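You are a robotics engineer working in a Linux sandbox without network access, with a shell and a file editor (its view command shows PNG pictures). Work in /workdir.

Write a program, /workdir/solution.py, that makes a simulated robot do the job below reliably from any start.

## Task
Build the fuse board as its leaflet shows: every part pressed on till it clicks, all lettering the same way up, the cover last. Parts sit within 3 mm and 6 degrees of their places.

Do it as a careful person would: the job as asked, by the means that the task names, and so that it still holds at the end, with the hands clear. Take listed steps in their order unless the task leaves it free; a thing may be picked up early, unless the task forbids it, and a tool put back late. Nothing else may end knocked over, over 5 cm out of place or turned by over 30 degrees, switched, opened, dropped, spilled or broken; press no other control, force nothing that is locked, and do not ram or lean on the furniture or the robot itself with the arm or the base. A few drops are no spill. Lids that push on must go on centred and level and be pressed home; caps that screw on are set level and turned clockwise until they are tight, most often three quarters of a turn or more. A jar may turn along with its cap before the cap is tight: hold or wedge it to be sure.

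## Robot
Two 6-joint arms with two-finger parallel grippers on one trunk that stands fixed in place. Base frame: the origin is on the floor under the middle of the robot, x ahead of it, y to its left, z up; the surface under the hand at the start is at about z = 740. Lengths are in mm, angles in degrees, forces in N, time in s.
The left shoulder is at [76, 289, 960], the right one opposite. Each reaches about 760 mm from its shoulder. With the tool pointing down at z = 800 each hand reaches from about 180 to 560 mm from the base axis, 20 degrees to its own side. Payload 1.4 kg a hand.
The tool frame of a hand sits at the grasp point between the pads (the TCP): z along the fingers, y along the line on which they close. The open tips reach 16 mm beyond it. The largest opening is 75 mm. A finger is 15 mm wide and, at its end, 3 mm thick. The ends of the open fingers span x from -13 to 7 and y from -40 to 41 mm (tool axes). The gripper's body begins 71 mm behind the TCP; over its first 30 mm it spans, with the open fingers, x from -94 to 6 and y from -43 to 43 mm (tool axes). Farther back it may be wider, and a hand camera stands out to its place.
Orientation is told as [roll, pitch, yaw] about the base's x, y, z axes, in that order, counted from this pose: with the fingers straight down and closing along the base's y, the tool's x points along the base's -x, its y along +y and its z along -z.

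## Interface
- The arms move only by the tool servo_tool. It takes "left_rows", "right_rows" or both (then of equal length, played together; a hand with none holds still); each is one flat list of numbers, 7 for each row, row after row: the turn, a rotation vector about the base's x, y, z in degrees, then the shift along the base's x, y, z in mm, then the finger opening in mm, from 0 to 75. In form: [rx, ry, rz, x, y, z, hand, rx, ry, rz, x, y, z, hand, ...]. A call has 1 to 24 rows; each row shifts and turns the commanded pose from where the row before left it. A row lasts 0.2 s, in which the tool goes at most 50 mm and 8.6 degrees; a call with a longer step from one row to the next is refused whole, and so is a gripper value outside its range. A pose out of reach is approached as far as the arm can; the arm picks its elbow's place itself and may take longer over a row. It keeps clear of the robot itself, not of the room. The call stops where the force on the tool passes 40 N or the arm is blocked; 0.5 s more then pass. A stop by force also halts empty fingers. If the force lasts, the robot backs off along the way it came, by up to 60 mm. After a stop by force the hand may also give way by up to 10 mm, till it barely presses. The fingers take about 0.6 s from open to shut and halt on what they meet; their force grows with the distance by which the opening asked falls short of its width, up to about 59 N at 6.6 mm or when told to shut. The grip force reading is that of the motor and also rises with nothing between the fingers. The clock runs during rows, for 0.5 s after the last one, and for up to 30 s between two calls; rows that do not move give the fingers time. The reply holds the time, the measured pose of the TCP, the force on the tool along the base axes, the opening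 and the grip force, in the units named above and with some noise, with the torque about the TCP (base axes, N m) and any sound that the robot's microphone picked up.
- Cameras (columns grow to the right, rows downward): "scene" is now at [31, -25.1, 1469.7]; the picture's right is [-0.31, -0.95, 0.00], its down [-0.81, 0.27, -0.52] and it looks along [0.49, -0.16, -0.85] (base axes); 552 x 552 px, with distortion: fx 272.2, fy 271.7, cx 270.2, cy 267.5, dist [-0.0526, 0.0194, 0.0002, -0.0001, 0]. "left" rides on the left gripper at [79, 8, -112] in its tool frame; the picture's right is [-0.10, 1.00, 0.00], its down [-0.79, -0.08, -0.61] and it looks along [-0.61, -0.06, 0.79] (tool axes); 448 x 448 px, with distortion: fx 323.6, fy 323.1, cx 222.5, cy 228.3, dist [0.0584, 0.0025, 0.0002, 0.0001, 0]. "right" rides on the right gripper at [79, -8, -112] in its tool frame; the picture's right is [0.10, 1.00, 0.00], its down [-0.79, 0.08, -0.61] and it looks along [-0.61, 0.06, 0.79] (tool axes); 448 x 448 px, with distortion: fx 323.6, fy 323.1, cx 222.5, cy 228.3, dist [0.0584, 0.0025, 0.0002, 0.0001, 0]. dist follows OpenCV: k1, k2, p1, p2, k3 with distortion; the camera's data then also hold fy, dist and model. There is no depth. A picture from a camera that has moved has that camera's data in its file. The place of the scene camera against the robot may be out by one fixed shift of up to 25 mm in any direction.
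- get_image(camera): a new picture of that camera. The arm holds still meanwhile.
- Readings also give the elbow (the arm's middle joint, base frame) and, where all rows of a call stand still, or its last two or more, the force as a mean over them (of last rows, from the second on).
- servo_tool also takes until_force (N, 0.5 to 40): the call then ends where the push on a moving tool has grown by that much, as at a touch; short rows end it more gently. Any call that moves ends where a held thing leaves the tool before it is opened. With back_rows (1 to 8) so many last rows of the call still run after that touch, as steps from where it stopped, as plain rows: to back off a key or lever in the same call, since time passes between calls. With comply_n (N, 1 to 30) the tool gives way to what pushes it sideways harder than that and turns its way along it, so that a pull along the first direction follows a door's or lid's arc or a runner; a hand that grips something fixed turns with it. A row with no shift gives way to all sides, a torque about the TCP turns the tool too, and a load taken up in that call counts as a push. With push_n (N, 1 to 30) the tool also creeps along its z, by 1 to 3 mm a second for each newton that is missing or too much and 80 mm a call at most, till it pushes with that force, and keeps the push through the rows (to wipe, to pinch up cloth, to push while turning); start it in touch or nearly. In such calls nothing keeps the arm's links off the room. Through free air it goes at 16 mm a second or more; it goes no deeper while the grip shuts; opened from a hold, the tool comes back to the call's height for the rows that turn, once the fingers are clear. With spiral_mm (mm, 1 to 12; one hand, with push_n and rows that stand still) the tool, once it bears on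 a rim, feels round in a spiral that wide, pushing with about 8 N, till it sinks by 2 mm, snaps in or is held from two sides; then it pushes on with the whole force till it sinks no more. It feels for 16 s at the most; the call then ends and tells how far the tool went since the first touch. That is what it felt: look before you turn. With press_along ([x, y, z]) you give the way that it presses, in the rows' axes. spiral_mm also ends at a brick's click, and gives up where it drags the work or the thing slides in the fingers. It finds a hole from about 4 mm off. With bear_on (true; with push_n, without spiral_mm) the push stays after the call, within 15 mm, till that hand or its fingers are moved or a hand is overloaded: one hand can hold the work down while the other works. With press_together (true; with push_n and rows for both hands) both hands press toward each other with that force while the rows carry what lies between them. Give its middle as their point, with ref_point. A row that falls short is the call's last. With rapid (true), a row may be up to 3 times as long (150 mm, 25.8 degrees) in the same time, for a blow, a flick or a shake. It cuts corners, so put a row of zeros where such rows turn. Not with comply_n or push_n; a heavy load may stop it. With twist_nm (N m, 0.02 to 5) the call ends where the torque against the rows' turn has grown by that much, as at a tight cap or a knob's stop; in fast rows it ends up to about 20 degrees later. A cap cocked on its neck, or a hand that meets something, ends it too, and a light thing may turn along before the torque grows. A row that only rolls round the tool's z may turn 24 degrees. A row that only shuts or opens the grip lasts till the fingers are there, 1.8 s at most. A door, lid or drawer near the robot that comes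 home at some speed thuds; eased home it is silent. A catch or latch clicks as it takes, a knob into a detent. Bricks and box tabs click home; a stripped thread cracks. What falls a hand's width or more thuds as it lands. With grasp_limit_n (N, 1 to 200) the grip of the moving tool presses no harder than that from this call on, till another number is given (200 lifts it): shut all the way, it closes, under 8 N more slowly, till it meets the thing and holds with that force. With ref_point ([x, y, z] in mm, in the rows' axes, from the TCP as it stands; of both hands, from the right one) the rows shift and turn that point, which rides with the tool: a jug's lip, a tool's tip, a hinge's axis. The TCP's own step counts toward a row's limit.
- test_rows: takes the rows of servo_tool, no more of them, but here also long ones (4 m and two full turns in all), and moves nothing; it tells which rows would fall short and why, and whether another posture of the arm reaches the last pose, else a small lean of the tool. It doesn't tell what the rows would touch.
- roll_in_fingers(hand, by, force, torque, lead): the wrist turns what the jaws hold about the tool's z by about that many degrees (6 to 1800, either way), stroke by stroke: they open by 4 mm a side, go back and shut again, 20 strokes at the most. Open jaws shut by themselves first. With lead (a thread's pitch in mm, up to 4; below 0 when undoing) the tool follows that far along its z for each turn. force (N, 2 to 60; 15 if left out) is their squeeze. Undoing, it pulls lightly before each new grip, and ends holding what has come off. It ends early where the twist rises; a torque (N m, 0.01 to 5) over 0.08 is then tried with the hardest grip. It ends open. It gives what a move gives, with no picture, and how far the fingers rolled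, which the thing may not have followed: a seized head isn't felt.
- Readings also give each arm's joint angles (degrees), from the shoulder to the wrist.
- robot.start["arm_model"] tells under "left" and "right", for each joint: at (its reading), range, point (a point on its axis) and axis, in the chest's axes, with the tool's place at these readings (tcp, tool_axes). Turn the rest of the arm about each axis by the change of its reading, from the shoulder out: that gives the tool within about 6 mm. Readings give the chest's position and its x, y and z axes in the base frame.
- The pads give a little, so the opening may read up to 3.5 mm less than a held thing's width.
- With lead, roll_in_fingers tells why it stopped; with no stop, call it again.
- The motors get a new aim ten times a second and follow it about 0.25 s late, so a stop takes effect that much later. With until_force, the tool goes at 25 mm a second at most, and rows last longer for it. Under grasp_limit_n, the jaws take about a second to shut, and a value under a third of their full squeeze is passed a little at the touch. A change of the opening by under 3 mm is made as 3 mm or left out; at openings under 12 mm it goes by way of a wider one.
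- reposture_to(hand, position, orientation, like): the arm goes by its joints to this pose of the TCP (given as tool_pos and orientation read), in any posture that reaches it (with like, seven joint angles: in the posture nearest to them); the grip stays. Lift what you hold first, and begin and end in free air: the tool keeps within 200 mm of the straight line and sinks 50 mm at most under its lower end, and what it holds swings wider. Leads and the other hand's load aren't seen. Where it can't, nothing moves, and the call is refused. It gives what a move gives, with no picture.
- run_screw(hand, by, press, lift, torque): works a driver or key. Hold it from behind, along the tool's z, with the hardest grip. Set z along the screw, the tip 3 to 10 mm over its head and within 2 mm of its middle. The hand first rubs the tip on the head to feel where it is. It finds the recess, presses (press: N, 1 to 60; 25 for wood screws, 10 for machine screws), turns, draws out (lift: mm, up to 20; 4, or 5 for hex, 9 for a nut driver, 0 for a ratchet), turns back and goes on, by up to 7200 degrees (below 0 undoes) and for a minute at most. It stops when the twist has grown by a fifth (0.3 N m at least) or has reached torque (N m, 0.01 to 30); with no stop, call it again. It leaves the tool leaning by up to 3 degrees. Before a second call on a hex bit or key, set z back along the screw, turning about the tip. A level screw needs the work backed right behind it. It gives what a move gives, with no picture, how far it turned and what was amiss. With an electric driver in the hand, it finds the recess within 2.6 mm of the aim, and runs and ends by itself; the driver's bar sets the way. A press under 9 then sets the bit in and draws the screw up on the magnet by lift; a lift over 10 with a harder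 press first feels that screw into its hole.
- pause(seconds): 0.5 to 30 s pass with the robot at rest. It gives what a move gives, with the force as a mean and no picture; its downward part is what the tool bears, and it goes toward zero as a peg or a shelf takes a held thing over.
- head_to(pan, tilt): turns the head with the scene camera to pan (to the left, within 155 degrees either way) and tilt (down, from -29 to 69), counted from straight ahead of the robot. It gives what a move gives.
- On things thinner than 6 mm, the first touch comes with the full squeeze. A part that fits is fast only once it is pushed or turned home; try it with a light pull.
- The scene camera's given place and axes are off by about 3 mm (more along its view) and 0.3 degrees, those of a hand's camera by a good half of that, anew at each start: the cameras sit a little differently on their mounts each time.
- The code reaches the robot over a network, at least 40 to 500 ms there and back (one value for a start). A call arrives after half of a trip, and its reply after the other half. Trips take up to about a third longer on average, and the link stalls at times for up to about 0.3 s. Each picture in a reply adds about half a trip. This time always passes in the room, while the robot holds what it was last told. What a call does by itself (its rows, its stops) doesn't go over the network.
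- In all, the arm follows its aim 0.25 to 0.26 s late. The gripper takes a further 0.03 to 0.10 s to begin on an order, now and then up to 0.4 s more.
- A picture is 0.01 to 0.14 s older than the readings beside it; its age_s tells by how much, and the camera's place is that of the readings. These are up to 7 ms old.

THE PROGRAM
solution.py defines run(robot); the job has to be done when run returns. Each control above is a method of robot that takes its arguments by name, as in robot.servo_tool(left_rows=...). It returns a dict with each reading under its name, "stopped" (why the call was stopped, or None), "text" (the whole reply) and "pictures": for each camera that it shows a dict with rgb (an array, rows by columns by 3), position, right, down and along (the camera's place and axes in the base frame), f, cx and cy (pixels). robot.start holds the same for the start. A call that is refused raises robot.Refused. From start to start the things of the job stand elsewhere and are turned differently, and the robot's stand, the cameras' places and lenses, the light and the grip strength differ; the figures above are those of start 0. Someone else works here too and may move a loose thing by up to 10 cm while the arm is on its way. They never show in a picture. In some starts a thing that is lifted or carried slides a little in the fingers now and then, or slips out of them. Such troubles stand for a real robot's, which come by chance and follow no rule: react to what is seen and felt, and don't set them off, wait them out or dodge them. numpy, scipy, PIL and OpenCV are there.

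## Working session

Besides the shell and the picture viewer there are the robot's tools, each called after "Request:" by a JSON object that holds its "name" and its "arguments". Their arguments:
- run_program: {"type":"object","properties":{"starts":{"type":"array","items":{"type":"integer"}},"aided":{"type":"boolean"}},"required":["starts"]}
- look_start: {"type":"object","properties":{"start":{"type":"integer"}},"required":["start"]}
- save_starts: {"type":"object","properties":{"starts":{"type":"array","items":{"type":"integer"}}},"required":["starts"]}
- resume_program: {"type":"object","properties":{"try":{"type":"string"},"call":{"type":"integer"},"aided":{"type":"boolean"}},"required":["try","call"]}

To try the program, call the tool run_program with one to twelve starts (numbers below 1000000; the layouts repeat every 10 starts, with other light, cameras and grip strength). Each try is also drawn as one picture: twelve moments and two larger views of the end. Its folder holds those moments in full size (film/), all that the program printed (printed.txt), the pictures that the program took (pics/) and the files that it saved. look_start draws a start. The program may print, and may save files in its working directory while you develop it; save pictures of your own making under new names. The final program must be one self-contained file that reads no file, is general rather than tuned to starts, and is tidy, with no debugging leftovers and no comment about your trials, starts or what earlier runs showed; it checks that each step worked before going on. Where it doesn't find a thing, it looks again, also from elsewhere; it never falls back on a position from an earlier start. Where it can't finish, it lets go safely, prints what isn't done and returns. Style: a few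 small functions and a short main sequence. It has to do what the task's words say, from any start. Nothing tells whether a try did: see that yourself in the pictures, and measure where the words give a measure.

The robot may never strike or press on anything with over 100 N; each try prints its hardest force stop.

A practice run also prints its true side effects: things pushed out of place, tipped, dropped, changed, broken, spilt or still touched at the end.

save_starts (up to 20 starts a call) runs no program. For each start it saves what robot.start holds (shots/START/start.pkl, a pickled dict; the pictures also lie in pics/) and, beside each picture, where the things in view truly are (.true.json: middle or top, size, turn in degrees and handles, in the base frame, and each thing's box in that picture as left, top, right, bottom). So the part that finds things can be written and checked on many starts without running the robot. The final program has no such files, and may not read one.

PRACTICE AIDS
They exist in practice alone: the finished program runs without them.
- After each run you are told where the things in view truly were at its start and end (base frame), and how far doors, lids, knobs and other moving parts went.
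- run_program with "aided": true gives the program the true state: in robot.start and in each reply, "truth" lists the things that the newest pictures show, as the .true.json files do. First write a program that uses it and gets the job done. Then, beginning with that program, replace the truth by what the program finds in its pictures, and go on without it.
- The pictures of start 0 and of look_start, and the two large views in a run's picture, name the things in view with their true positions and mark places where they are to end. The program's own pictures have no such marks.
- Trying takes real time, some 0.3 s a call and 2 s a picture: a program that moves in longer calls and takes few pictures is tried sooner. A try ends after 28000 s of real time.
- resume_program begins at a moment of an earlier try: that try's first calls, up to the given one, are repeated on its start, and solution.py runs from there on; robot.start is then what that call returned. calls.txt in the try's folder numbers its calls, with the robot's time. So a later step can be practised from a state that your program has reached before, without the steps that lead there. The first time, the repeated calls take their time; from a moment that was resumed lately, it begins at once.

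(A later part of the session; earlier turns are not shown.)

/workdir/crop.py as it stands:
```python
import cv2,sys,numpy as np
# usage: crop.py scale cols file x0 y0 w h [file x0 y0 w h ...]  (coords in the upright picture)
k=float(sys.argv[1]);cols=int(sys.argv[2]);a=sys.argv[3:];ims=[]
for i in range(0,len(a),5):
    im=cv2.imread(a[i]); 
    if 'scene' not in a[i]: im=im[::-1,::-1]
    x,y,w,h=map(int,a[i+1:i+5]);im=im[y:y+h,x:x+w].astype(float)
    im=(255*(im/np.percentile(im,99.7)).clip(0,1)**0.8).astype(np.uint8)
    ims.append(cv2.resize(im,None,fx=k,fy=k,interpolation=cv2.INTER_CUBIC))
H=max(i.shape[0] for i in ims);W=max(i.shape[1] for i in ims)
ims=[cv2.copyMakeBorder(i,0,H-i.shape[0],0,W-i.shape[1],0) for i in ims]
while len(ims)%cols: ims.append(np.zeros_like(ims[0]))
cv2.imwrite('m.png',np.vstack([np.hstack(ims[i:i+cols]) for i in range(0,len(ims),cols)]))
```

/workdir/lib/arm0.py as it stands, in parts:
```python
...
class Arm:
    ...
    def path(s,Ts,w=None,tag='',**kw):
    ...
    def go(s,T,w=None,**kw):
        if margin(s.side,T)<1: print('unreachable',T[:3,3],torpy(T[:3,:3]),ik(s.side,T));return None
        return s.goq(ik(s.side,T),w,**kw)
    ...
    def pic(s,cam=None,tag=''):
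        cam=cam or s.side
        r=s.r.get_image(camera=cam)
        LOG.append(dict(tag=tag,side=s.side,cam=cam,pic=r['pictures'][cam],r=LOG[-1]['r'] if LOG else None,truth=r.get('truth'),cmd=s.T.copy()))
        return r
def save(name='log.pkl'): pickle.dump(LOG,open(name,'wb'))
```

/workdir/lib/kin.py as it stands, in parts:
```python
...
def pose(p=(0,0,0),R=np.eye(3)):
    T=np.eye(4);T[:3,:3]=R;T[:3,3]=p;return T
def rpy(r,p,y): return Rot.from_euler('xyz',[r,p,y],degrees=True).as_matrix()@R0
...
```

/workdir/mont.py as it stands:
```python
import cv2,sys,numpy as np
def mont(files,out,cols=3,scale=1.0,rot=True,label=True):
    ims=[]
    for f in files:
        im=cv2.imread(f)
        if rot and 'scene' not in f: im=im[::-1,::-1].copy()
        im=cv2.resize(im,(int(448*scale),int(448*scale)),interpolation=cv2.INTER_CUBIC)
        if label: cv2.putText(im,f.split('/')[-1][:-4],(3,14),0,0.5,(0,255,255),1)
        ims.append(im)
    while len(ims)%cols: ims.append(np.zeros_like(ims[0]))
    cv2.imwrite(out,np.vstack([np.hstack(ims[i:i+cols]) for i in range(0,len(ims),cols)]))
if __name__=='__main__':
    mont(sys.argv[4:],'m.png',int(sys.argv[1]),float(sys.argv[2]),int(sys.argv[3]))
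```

View /workdir/m.png

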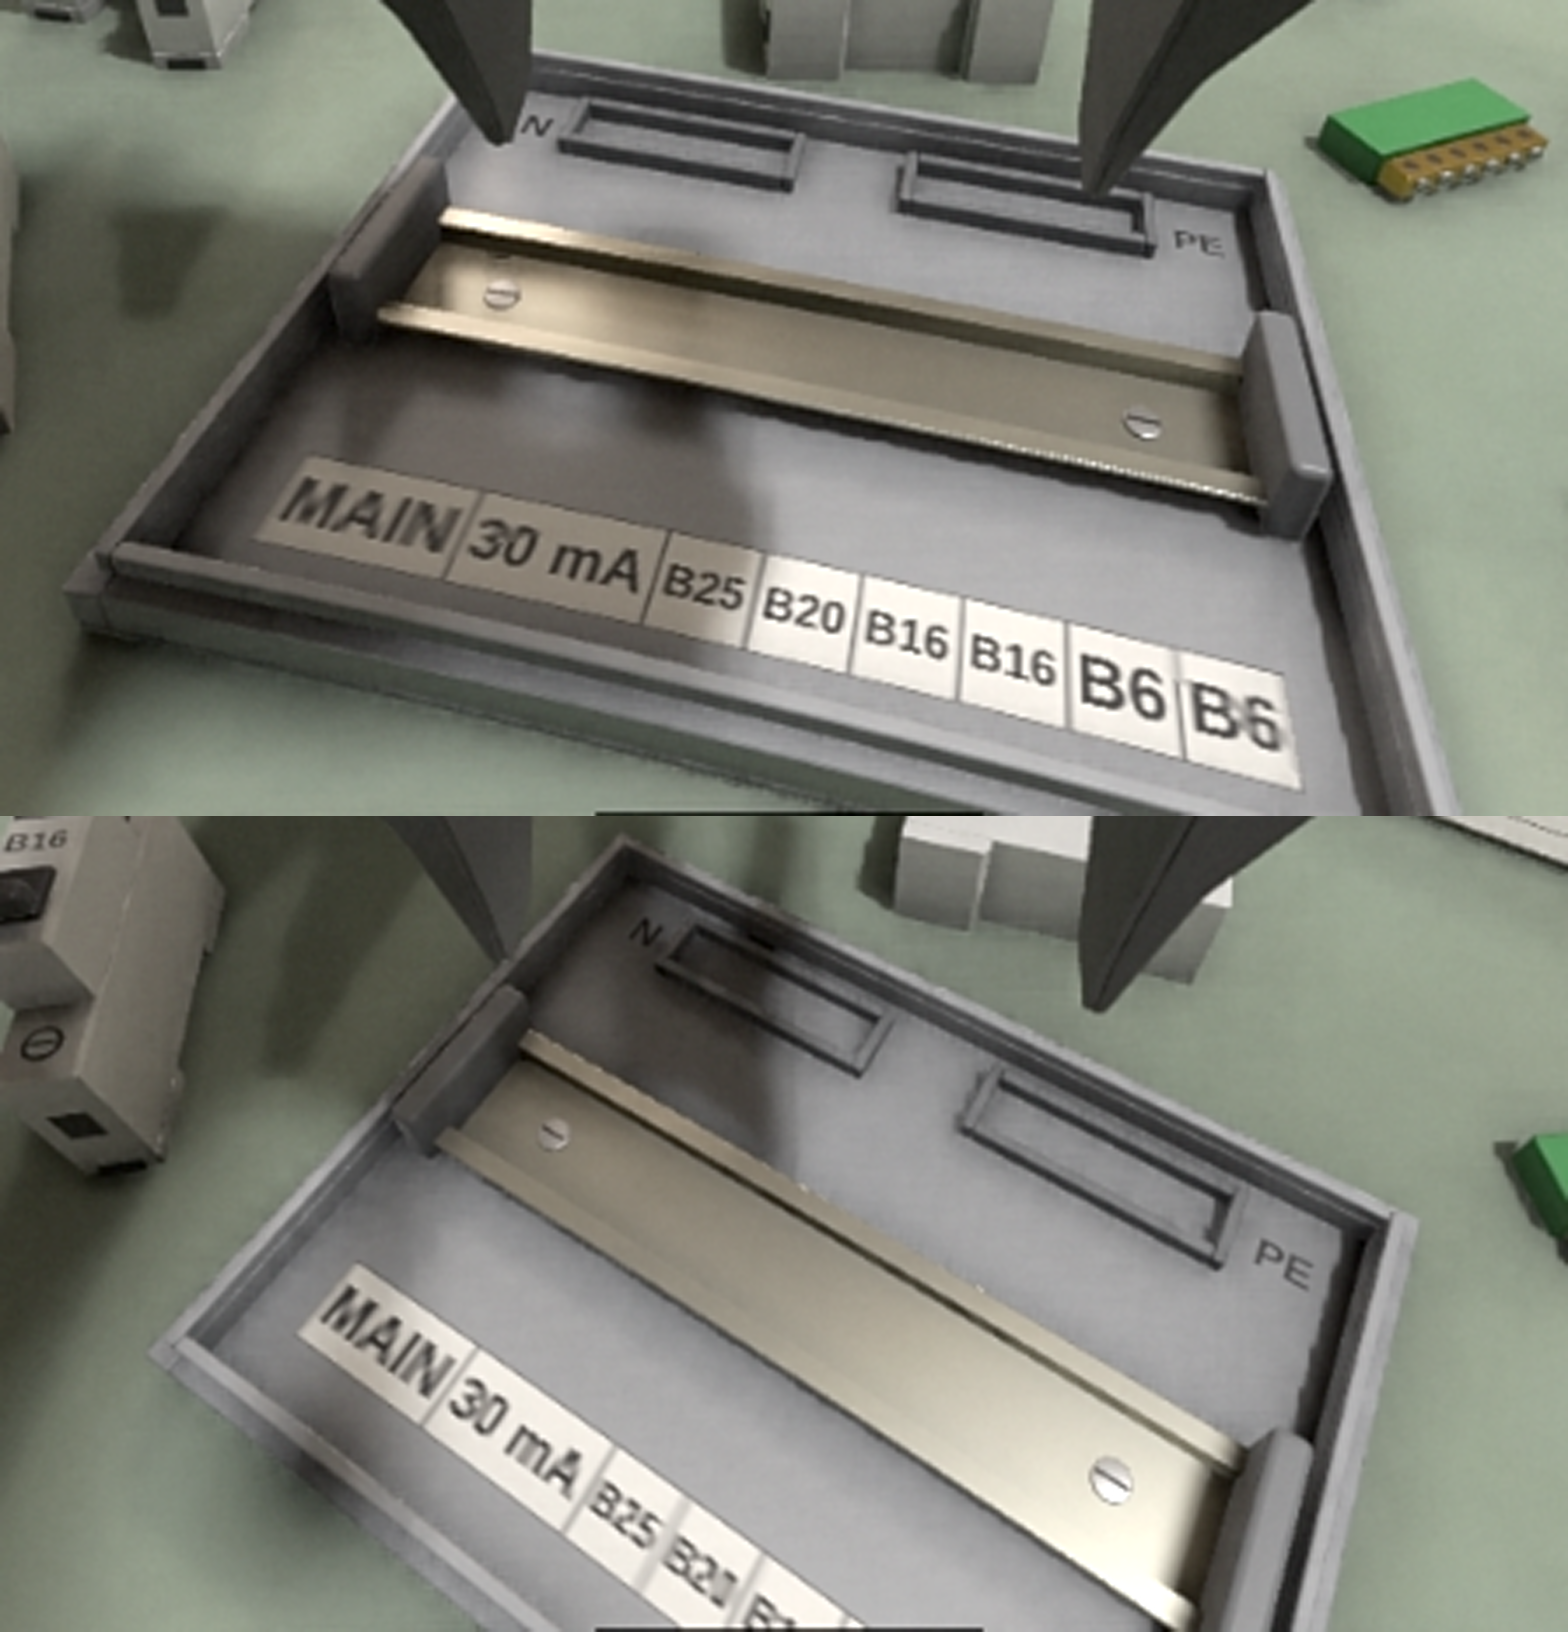

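```bash
cd /workdir && P=runs/005_start4/pics; python3 crop.py 4.5 3 $P/088_right.png 135 250 160 170 $P/083_right.png 115 255 175 175  $P/074_right.png 125 255 160 175 $P/059_right.png 150 280 140 120 $P/107_left.png 130 280 160 120 $P/109_left.png 150 260 160 170 $P/064_right.png 160 280 140 120  $P/044_right.png 180 85 120 140 $P/099_right.png 80 260 170 170
```

```text
(no output)
```

View /workdir/m.png

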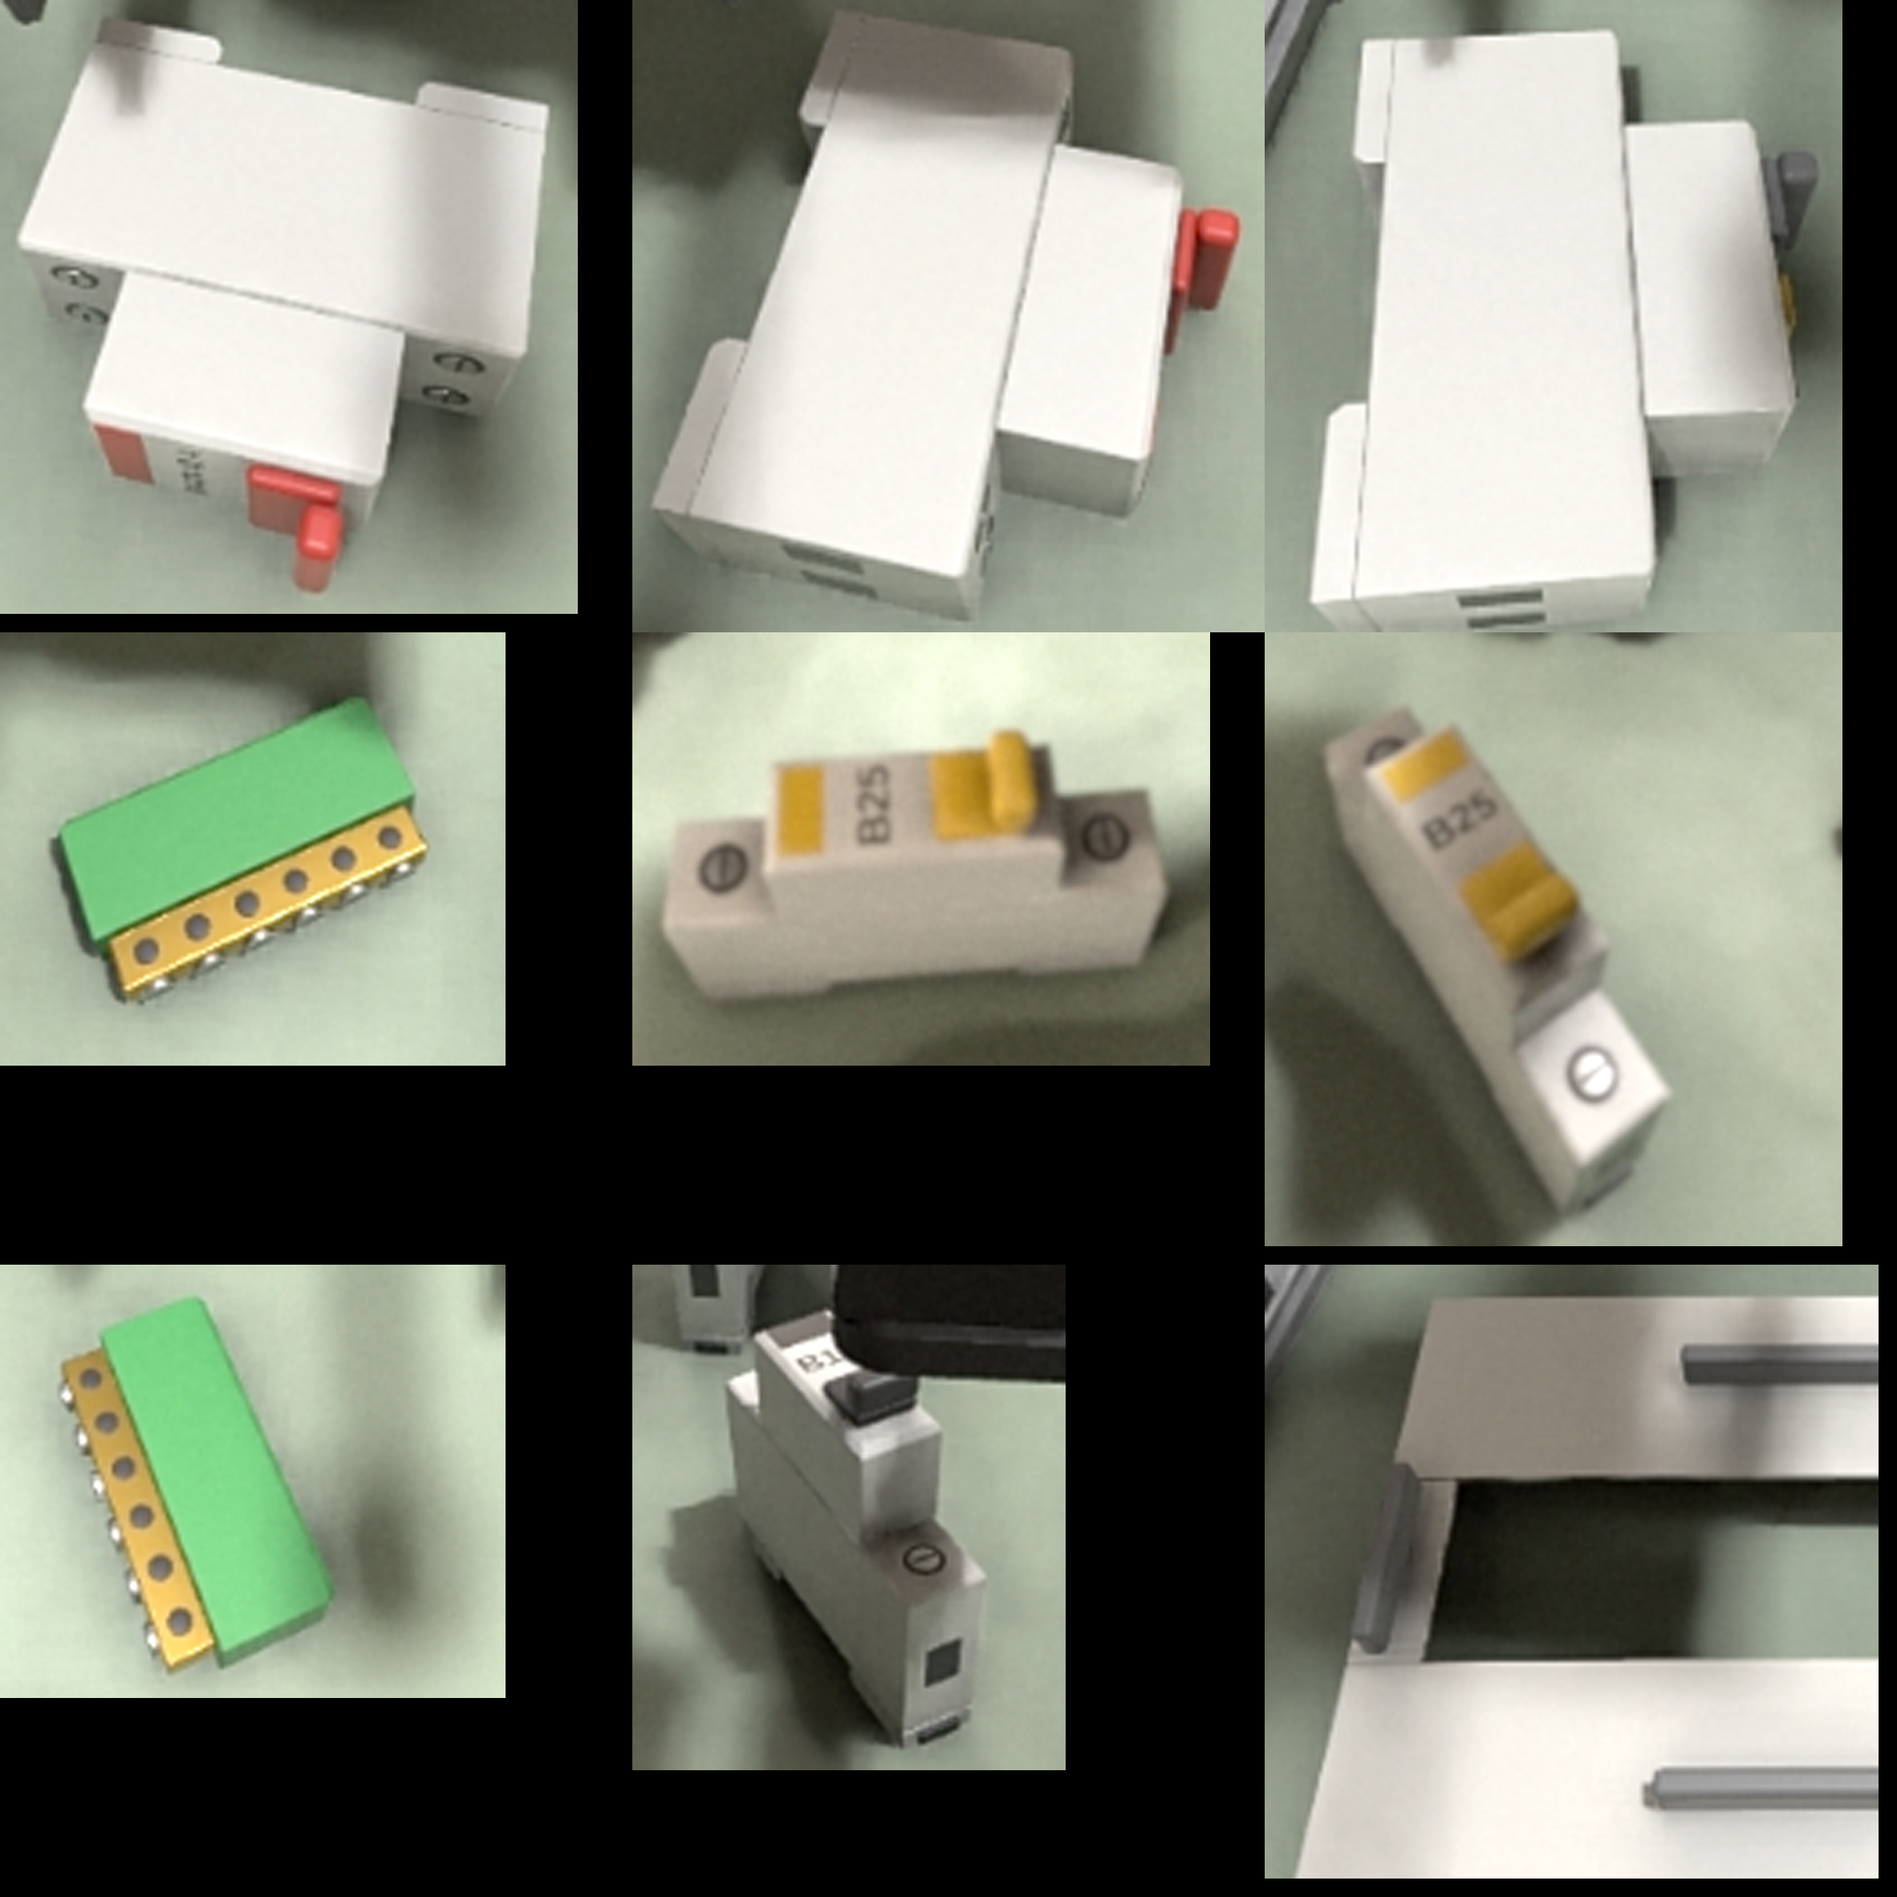

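```bash
cd /workdir && cat > solution.py <<'EOF'
import sys;sys.path.insert(0,'/workdir/lib')
from arm0 import *
def run(robot):
    L=Arm(robot,'left');R=Arm(robot,'right')
    L.go(pose([250,420,1000],rpy(0,0,30)))
    R.go(pose([560,-130,900],rpy(0,-25,0)),still=3)
    for w in (75,60,45,30,15,0):
        R.path([R.T]*4,w=w);R.pic(tag='w')
    R.go(pose([400,-100,1000],rpy(0,0,0)),w=75,still=3)
    L.go(pose([400,250,1030],rpy(0,-50,-90)),still=3)
    L.go(pose([400,90,1000],rpy(0,-65,-90)),still=3)
    for roll in (0,90,-90):
        R.go(pose([400,-100,1000],rpy(0,0,roll)),still=3)
        L.pic(tag='side')
        if roll==0:
            R.path([R.T]*4,w=0);L.pic(tag='side');R.path([R.T]*4,w=75)
    R.go(pose([400,-80,1000],rpy(0,0,0)),still=3)
    L.go(pose([400,50,960],rpy(0,-65,-90)),still=3);L.pic(tag='side')
    L.go(pose([400,200,1060],rpy(0,-65,-90)),still=3);L.pic(tag='side')
    save()
EOF
```

```text
(no output)
```

Request:
{"name": "run_program", "arguments": {"starts": [0], "aided": true}}

```text
start 0: the program ran to its end; ended at 37 s after 25 calls; force stops 0; side effects: none; picture: runs/006_start0/film.png
truly, at the start (base frame, mm): fuse board back middle [454.0, -106.0, 752.0], turned 174.0 degrees; blue neutral bar middle [355.0, -254.0, 746.0], turned 179.0 degrees; green earth bar middle [474.0, -263.0, 746.0], turned -151.0 degrees; main isolator middle [581.0, -471.0, 758.0], turned -115.0 degrees; fault current breaker middle [586.0, -358.0, 758.0], turned 96.0 degrees; yellow lever breaker middle [358.0, 87.0, 778.0], turned -67.0 degrees; blue lever breaker middle [517.0, 88.0, 778.0], turned -87.0 degrees; black lever breaker middle [508.0, 35.0, 778.0], turned -103.0 degrees; black lever breaker middle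 [382.0, 20.0, 778.0], turned -101.0 degrees; green lever breaker middle [594.0, 204.0, 778.0], turned -80.0 degrees; green lever breaker middle [441.0, 187.0, 778.0], turned -61.0 degrees; fuse board cover middle [370.0, -433.0, 771.0], turned -88.0 degrees; screw foot middle [405.0, 330.0, 766.0], turned -90.0 degrees; screw foot middle [485.0, 330.0, 766.0], turned -90.0 degrees; thick pine block middle [445.0, 370.0, 753.0], turned -90.0 degrees; screw foot middle [405.0, 410.0, 766.0], turned -90.0 degrees
truly, at the end (base frame, mm): fuse board back middle [454.0, -106.0, 752.0], turned 174.0 degrees; blue neutral bar middle [355.0, -254.0, 746.0], turned 179.0 degrees; green earth bar middle [474.0, -263.0, 746.0], turned -151.0 degrees; main isolator middle [581.0, -471.0, 758.0], turned -115.0 degrees; fault current breaker middle [586.0, -358.0, 758.0], turned 96.0 degrees; yellow lever breaker middle [358.0, 87.0, 778.0], turned -67.0 degrees; blue lever breaker middle [517.0, 88.0, 778.0], turned -87.0 degrees; black lever breaker middle [508.0, 35.0, 778.0], turned -103.0 degrees; black lever breaker middle [382.0, 20.0, 778.0], turned -101.0 degrees; green lever breaker middle [594.0, 204.0, 778.0], turned -80.0 degrees; green lever breaker middle [441.0, 187.0, 778.0], turned -61.0 degrees; fuse board cover middle [370.0, -433.0, 771.0], turned -88.0 degrees; screw foot middle [405.0, 330.0, 766.0], turned -90.0 degrees; screw foot middle [485.0, 330.0, 766.0], turned -90.0 degrees; leg socket middle [580.0, 317.0, 759.0], turned -93.0 degrees; thick pine block middle [445.0, 370.0, 753.0], turned -90.0 degrees
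unreachable [ 400. -100. 1000.] [0. 0. 0.] [27.51200262 41.37069547 43.37564851 95.25365602 90.         27.51200262]
unreachable [ 400.  250. 1030.] [-1.27222187e-14 -5.00000000e+01 -9.00000000e+01] [  -8.21911432   19.01443396   77.01002724   93.64430089   40.69633127
 -102.66473278]
unreachable [ 400. -100. 1000.] [0. 0. 0.] [27.51200262 41.37069547 43.37564851 95.25365602 90.         27.51200262]
unreachable [ 400. -100. 1000.] [ 0.  0. 90.] [ 35.66500154  36.02050196  52.38947516  91.59002288  90.
 -54.33499846]
unreachable [ 400.  -80. 1000.] [0. 0. 0.] [29.80911421 45.87421942 35.39500356 98.73077703 90.         29.80911421]
unreachable [ 400.  200. 1060.] [ 1.90833281e-14 -6.50000000e+01 -9.00000000e+01] [  -5.39738085   19.03254964   77.18105903   95.190959     25.53934244
 -102.60198027]
```

```bash
cd /workdir && cat > solution.py <<'EOF'
import sys;sys.path.insert(0,'/workdir/lib')
from arm0 import *
def run(robot):
    L=Arm(robot,'left');R=Arm(robot,'right')
    L.go(pose([300,350,980],rpy(0,0,0)))
    R.go(pose([560,-130,900],rpy(0,-25,0)),still=3)
    for w in (75,60,45,30,15,0):
        R.path([R.T]*4,w=w);R.pic(tag='w')
    R.go(pose([380,-100,900],rpy(0,0,0)),w=75,still=3)
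    L.go(pose([380,200,960],rpy(0,-40,-80)),still=3)
    for Lp in ([380,110,940],[380,40,915]):
      L.go(pose(Lp,rpy(0,-70,-80)),still=3)
      for roll in (0,100,-75):
        R.go(pose([380,-100,900],rpy(0,0,roll)),still=3)
        L.pic(tag='side')
    L.go(pose([380,200,990],rpy(0,-70,-80)),still=3)
    R.go(pose([380,-100,900],rpy(0,0,10)),still=3);L.pic(tag='side')
    R.go(pose([380,-100,900],rpy(0,0,100)),still=3);L.pic(tag='side')
    save()
EOF
```

```text
(no output)
```

Request:
{"name": "run_program", "arguments": {"starts": [4], "aided": true}}

```text
start 4: the program ran to its end; ended at 69 s after 37 calls; force stops 0; side effects: none; picture: runs/007_start4/film.png
truly, at the start (base frame, mm): fuse board back middle [369.0, -137.0, 752.0], turned -93.0 degrees; blue neutral bar middle [230.0, 25.0, 746.0], turned -180.0 degrees; green earth bar middle [481.0, -299.0, 746.0], turned -58.0 degrees; main isolator middle [476.0, -404.0, 758.0], turned -93.0 degrees; fault current breaker middle [518.0, -143.0, 758.0], turned 12.0 degrees; yellow lever breaker middle [274.0, 121.0, 778.0], turned -91.0 degrees; blue lever breaker middle [494.0, 99.0, 778.0], turned -89.0 degrees; black lever breaker middle [480.0, 58.0, 778.0], turned -79.0 degrees; black lever breaker middle [352.0, 43.0, 778.0], turned -53.0 degrees; green lever breaker middle [467.0, 153.0, 778.0], turned -66.0 degrees; green lever breaker middle [345.0, 186.0, 778.0], turned -91.0 degrees; fuse board cover middle [301.0, -424.0, 771.0], turned -82.0 degrees; screw foot middle [305.0, 410.0, 766.0], turned -90.0 degrees; screw foot middle [305.0, 330.0, 766.0], turned -90.0 degrees; screw foot middle [385.0, 410.0, 766.0], turned -90.0 degrees; thick pine block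 middle [345.0, 370.0, 753.0], turned -90.0 degrees
truly, at the end (base frame, mm): fuse board back middle [369.0, -137.0, 752.0], turned -93.0 degrees; blue neutral bar middle [230.0, 25.0, 746.0], turned -180.0 degrees; green earth bar middle [481.0, -299.0, 746.0], turned -58.0 degrees; main isolator middle [476.0, -404.0, 758.0], turned -93.0 degrees; fault current breaker middle [518.0, -143.0, 758.0], turned 12.0 degrees; yellow lever breaker middle [274.0, 121.0, 778.0], turned -91.0 degrees; blue lever breaker middle [494.0, 99.0, 778.0], turned -89.0 degrees; black lever breaker middle [480.0, 58.0, 778.0], turned -79.0 degrees; black lever breaker middle [352.0, 43.0, 778.0], turned -53.0 degrees; green lever breaker middle [467.0, 153.0, 778.0], turned -66.0 degrees; green lever breaker middle [345.0, 186.0, 778.0], turned -91.0 degrees; fuse board cover middle [301.0, -424.0, 771.0], turned -82.0 degrees; screw foot middle [385.0, 330.0, 766.0], turned -90.0 degrees; screw foot middle [305.0, 330.0, 766.0], turned -90.0 degrees; leg socket middle [480.0, 317.0, 759.0], turned -93.0 degrees; thick pine block middle [345.0, 370.0, 753.0], turned -90.0 degrees
```

```bash
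cd /workdir && P=runs/007_start4/pics; F=($(ls $P/*_right.png | tail -n +2)); G=($(ls $P/*_left.png | tail -n +2)); python3 mont.py 4 1 1 ${F[0]} ${F[2]} ${F[4]} ${F[5]} ${G[@]}; python3 -c "
import cv2
im=cv2.imread('m.png');cv2.imwrite('m.png',(255*(im/255.)**0.6).astype('uint8'))"
```

```text
(no output)
```

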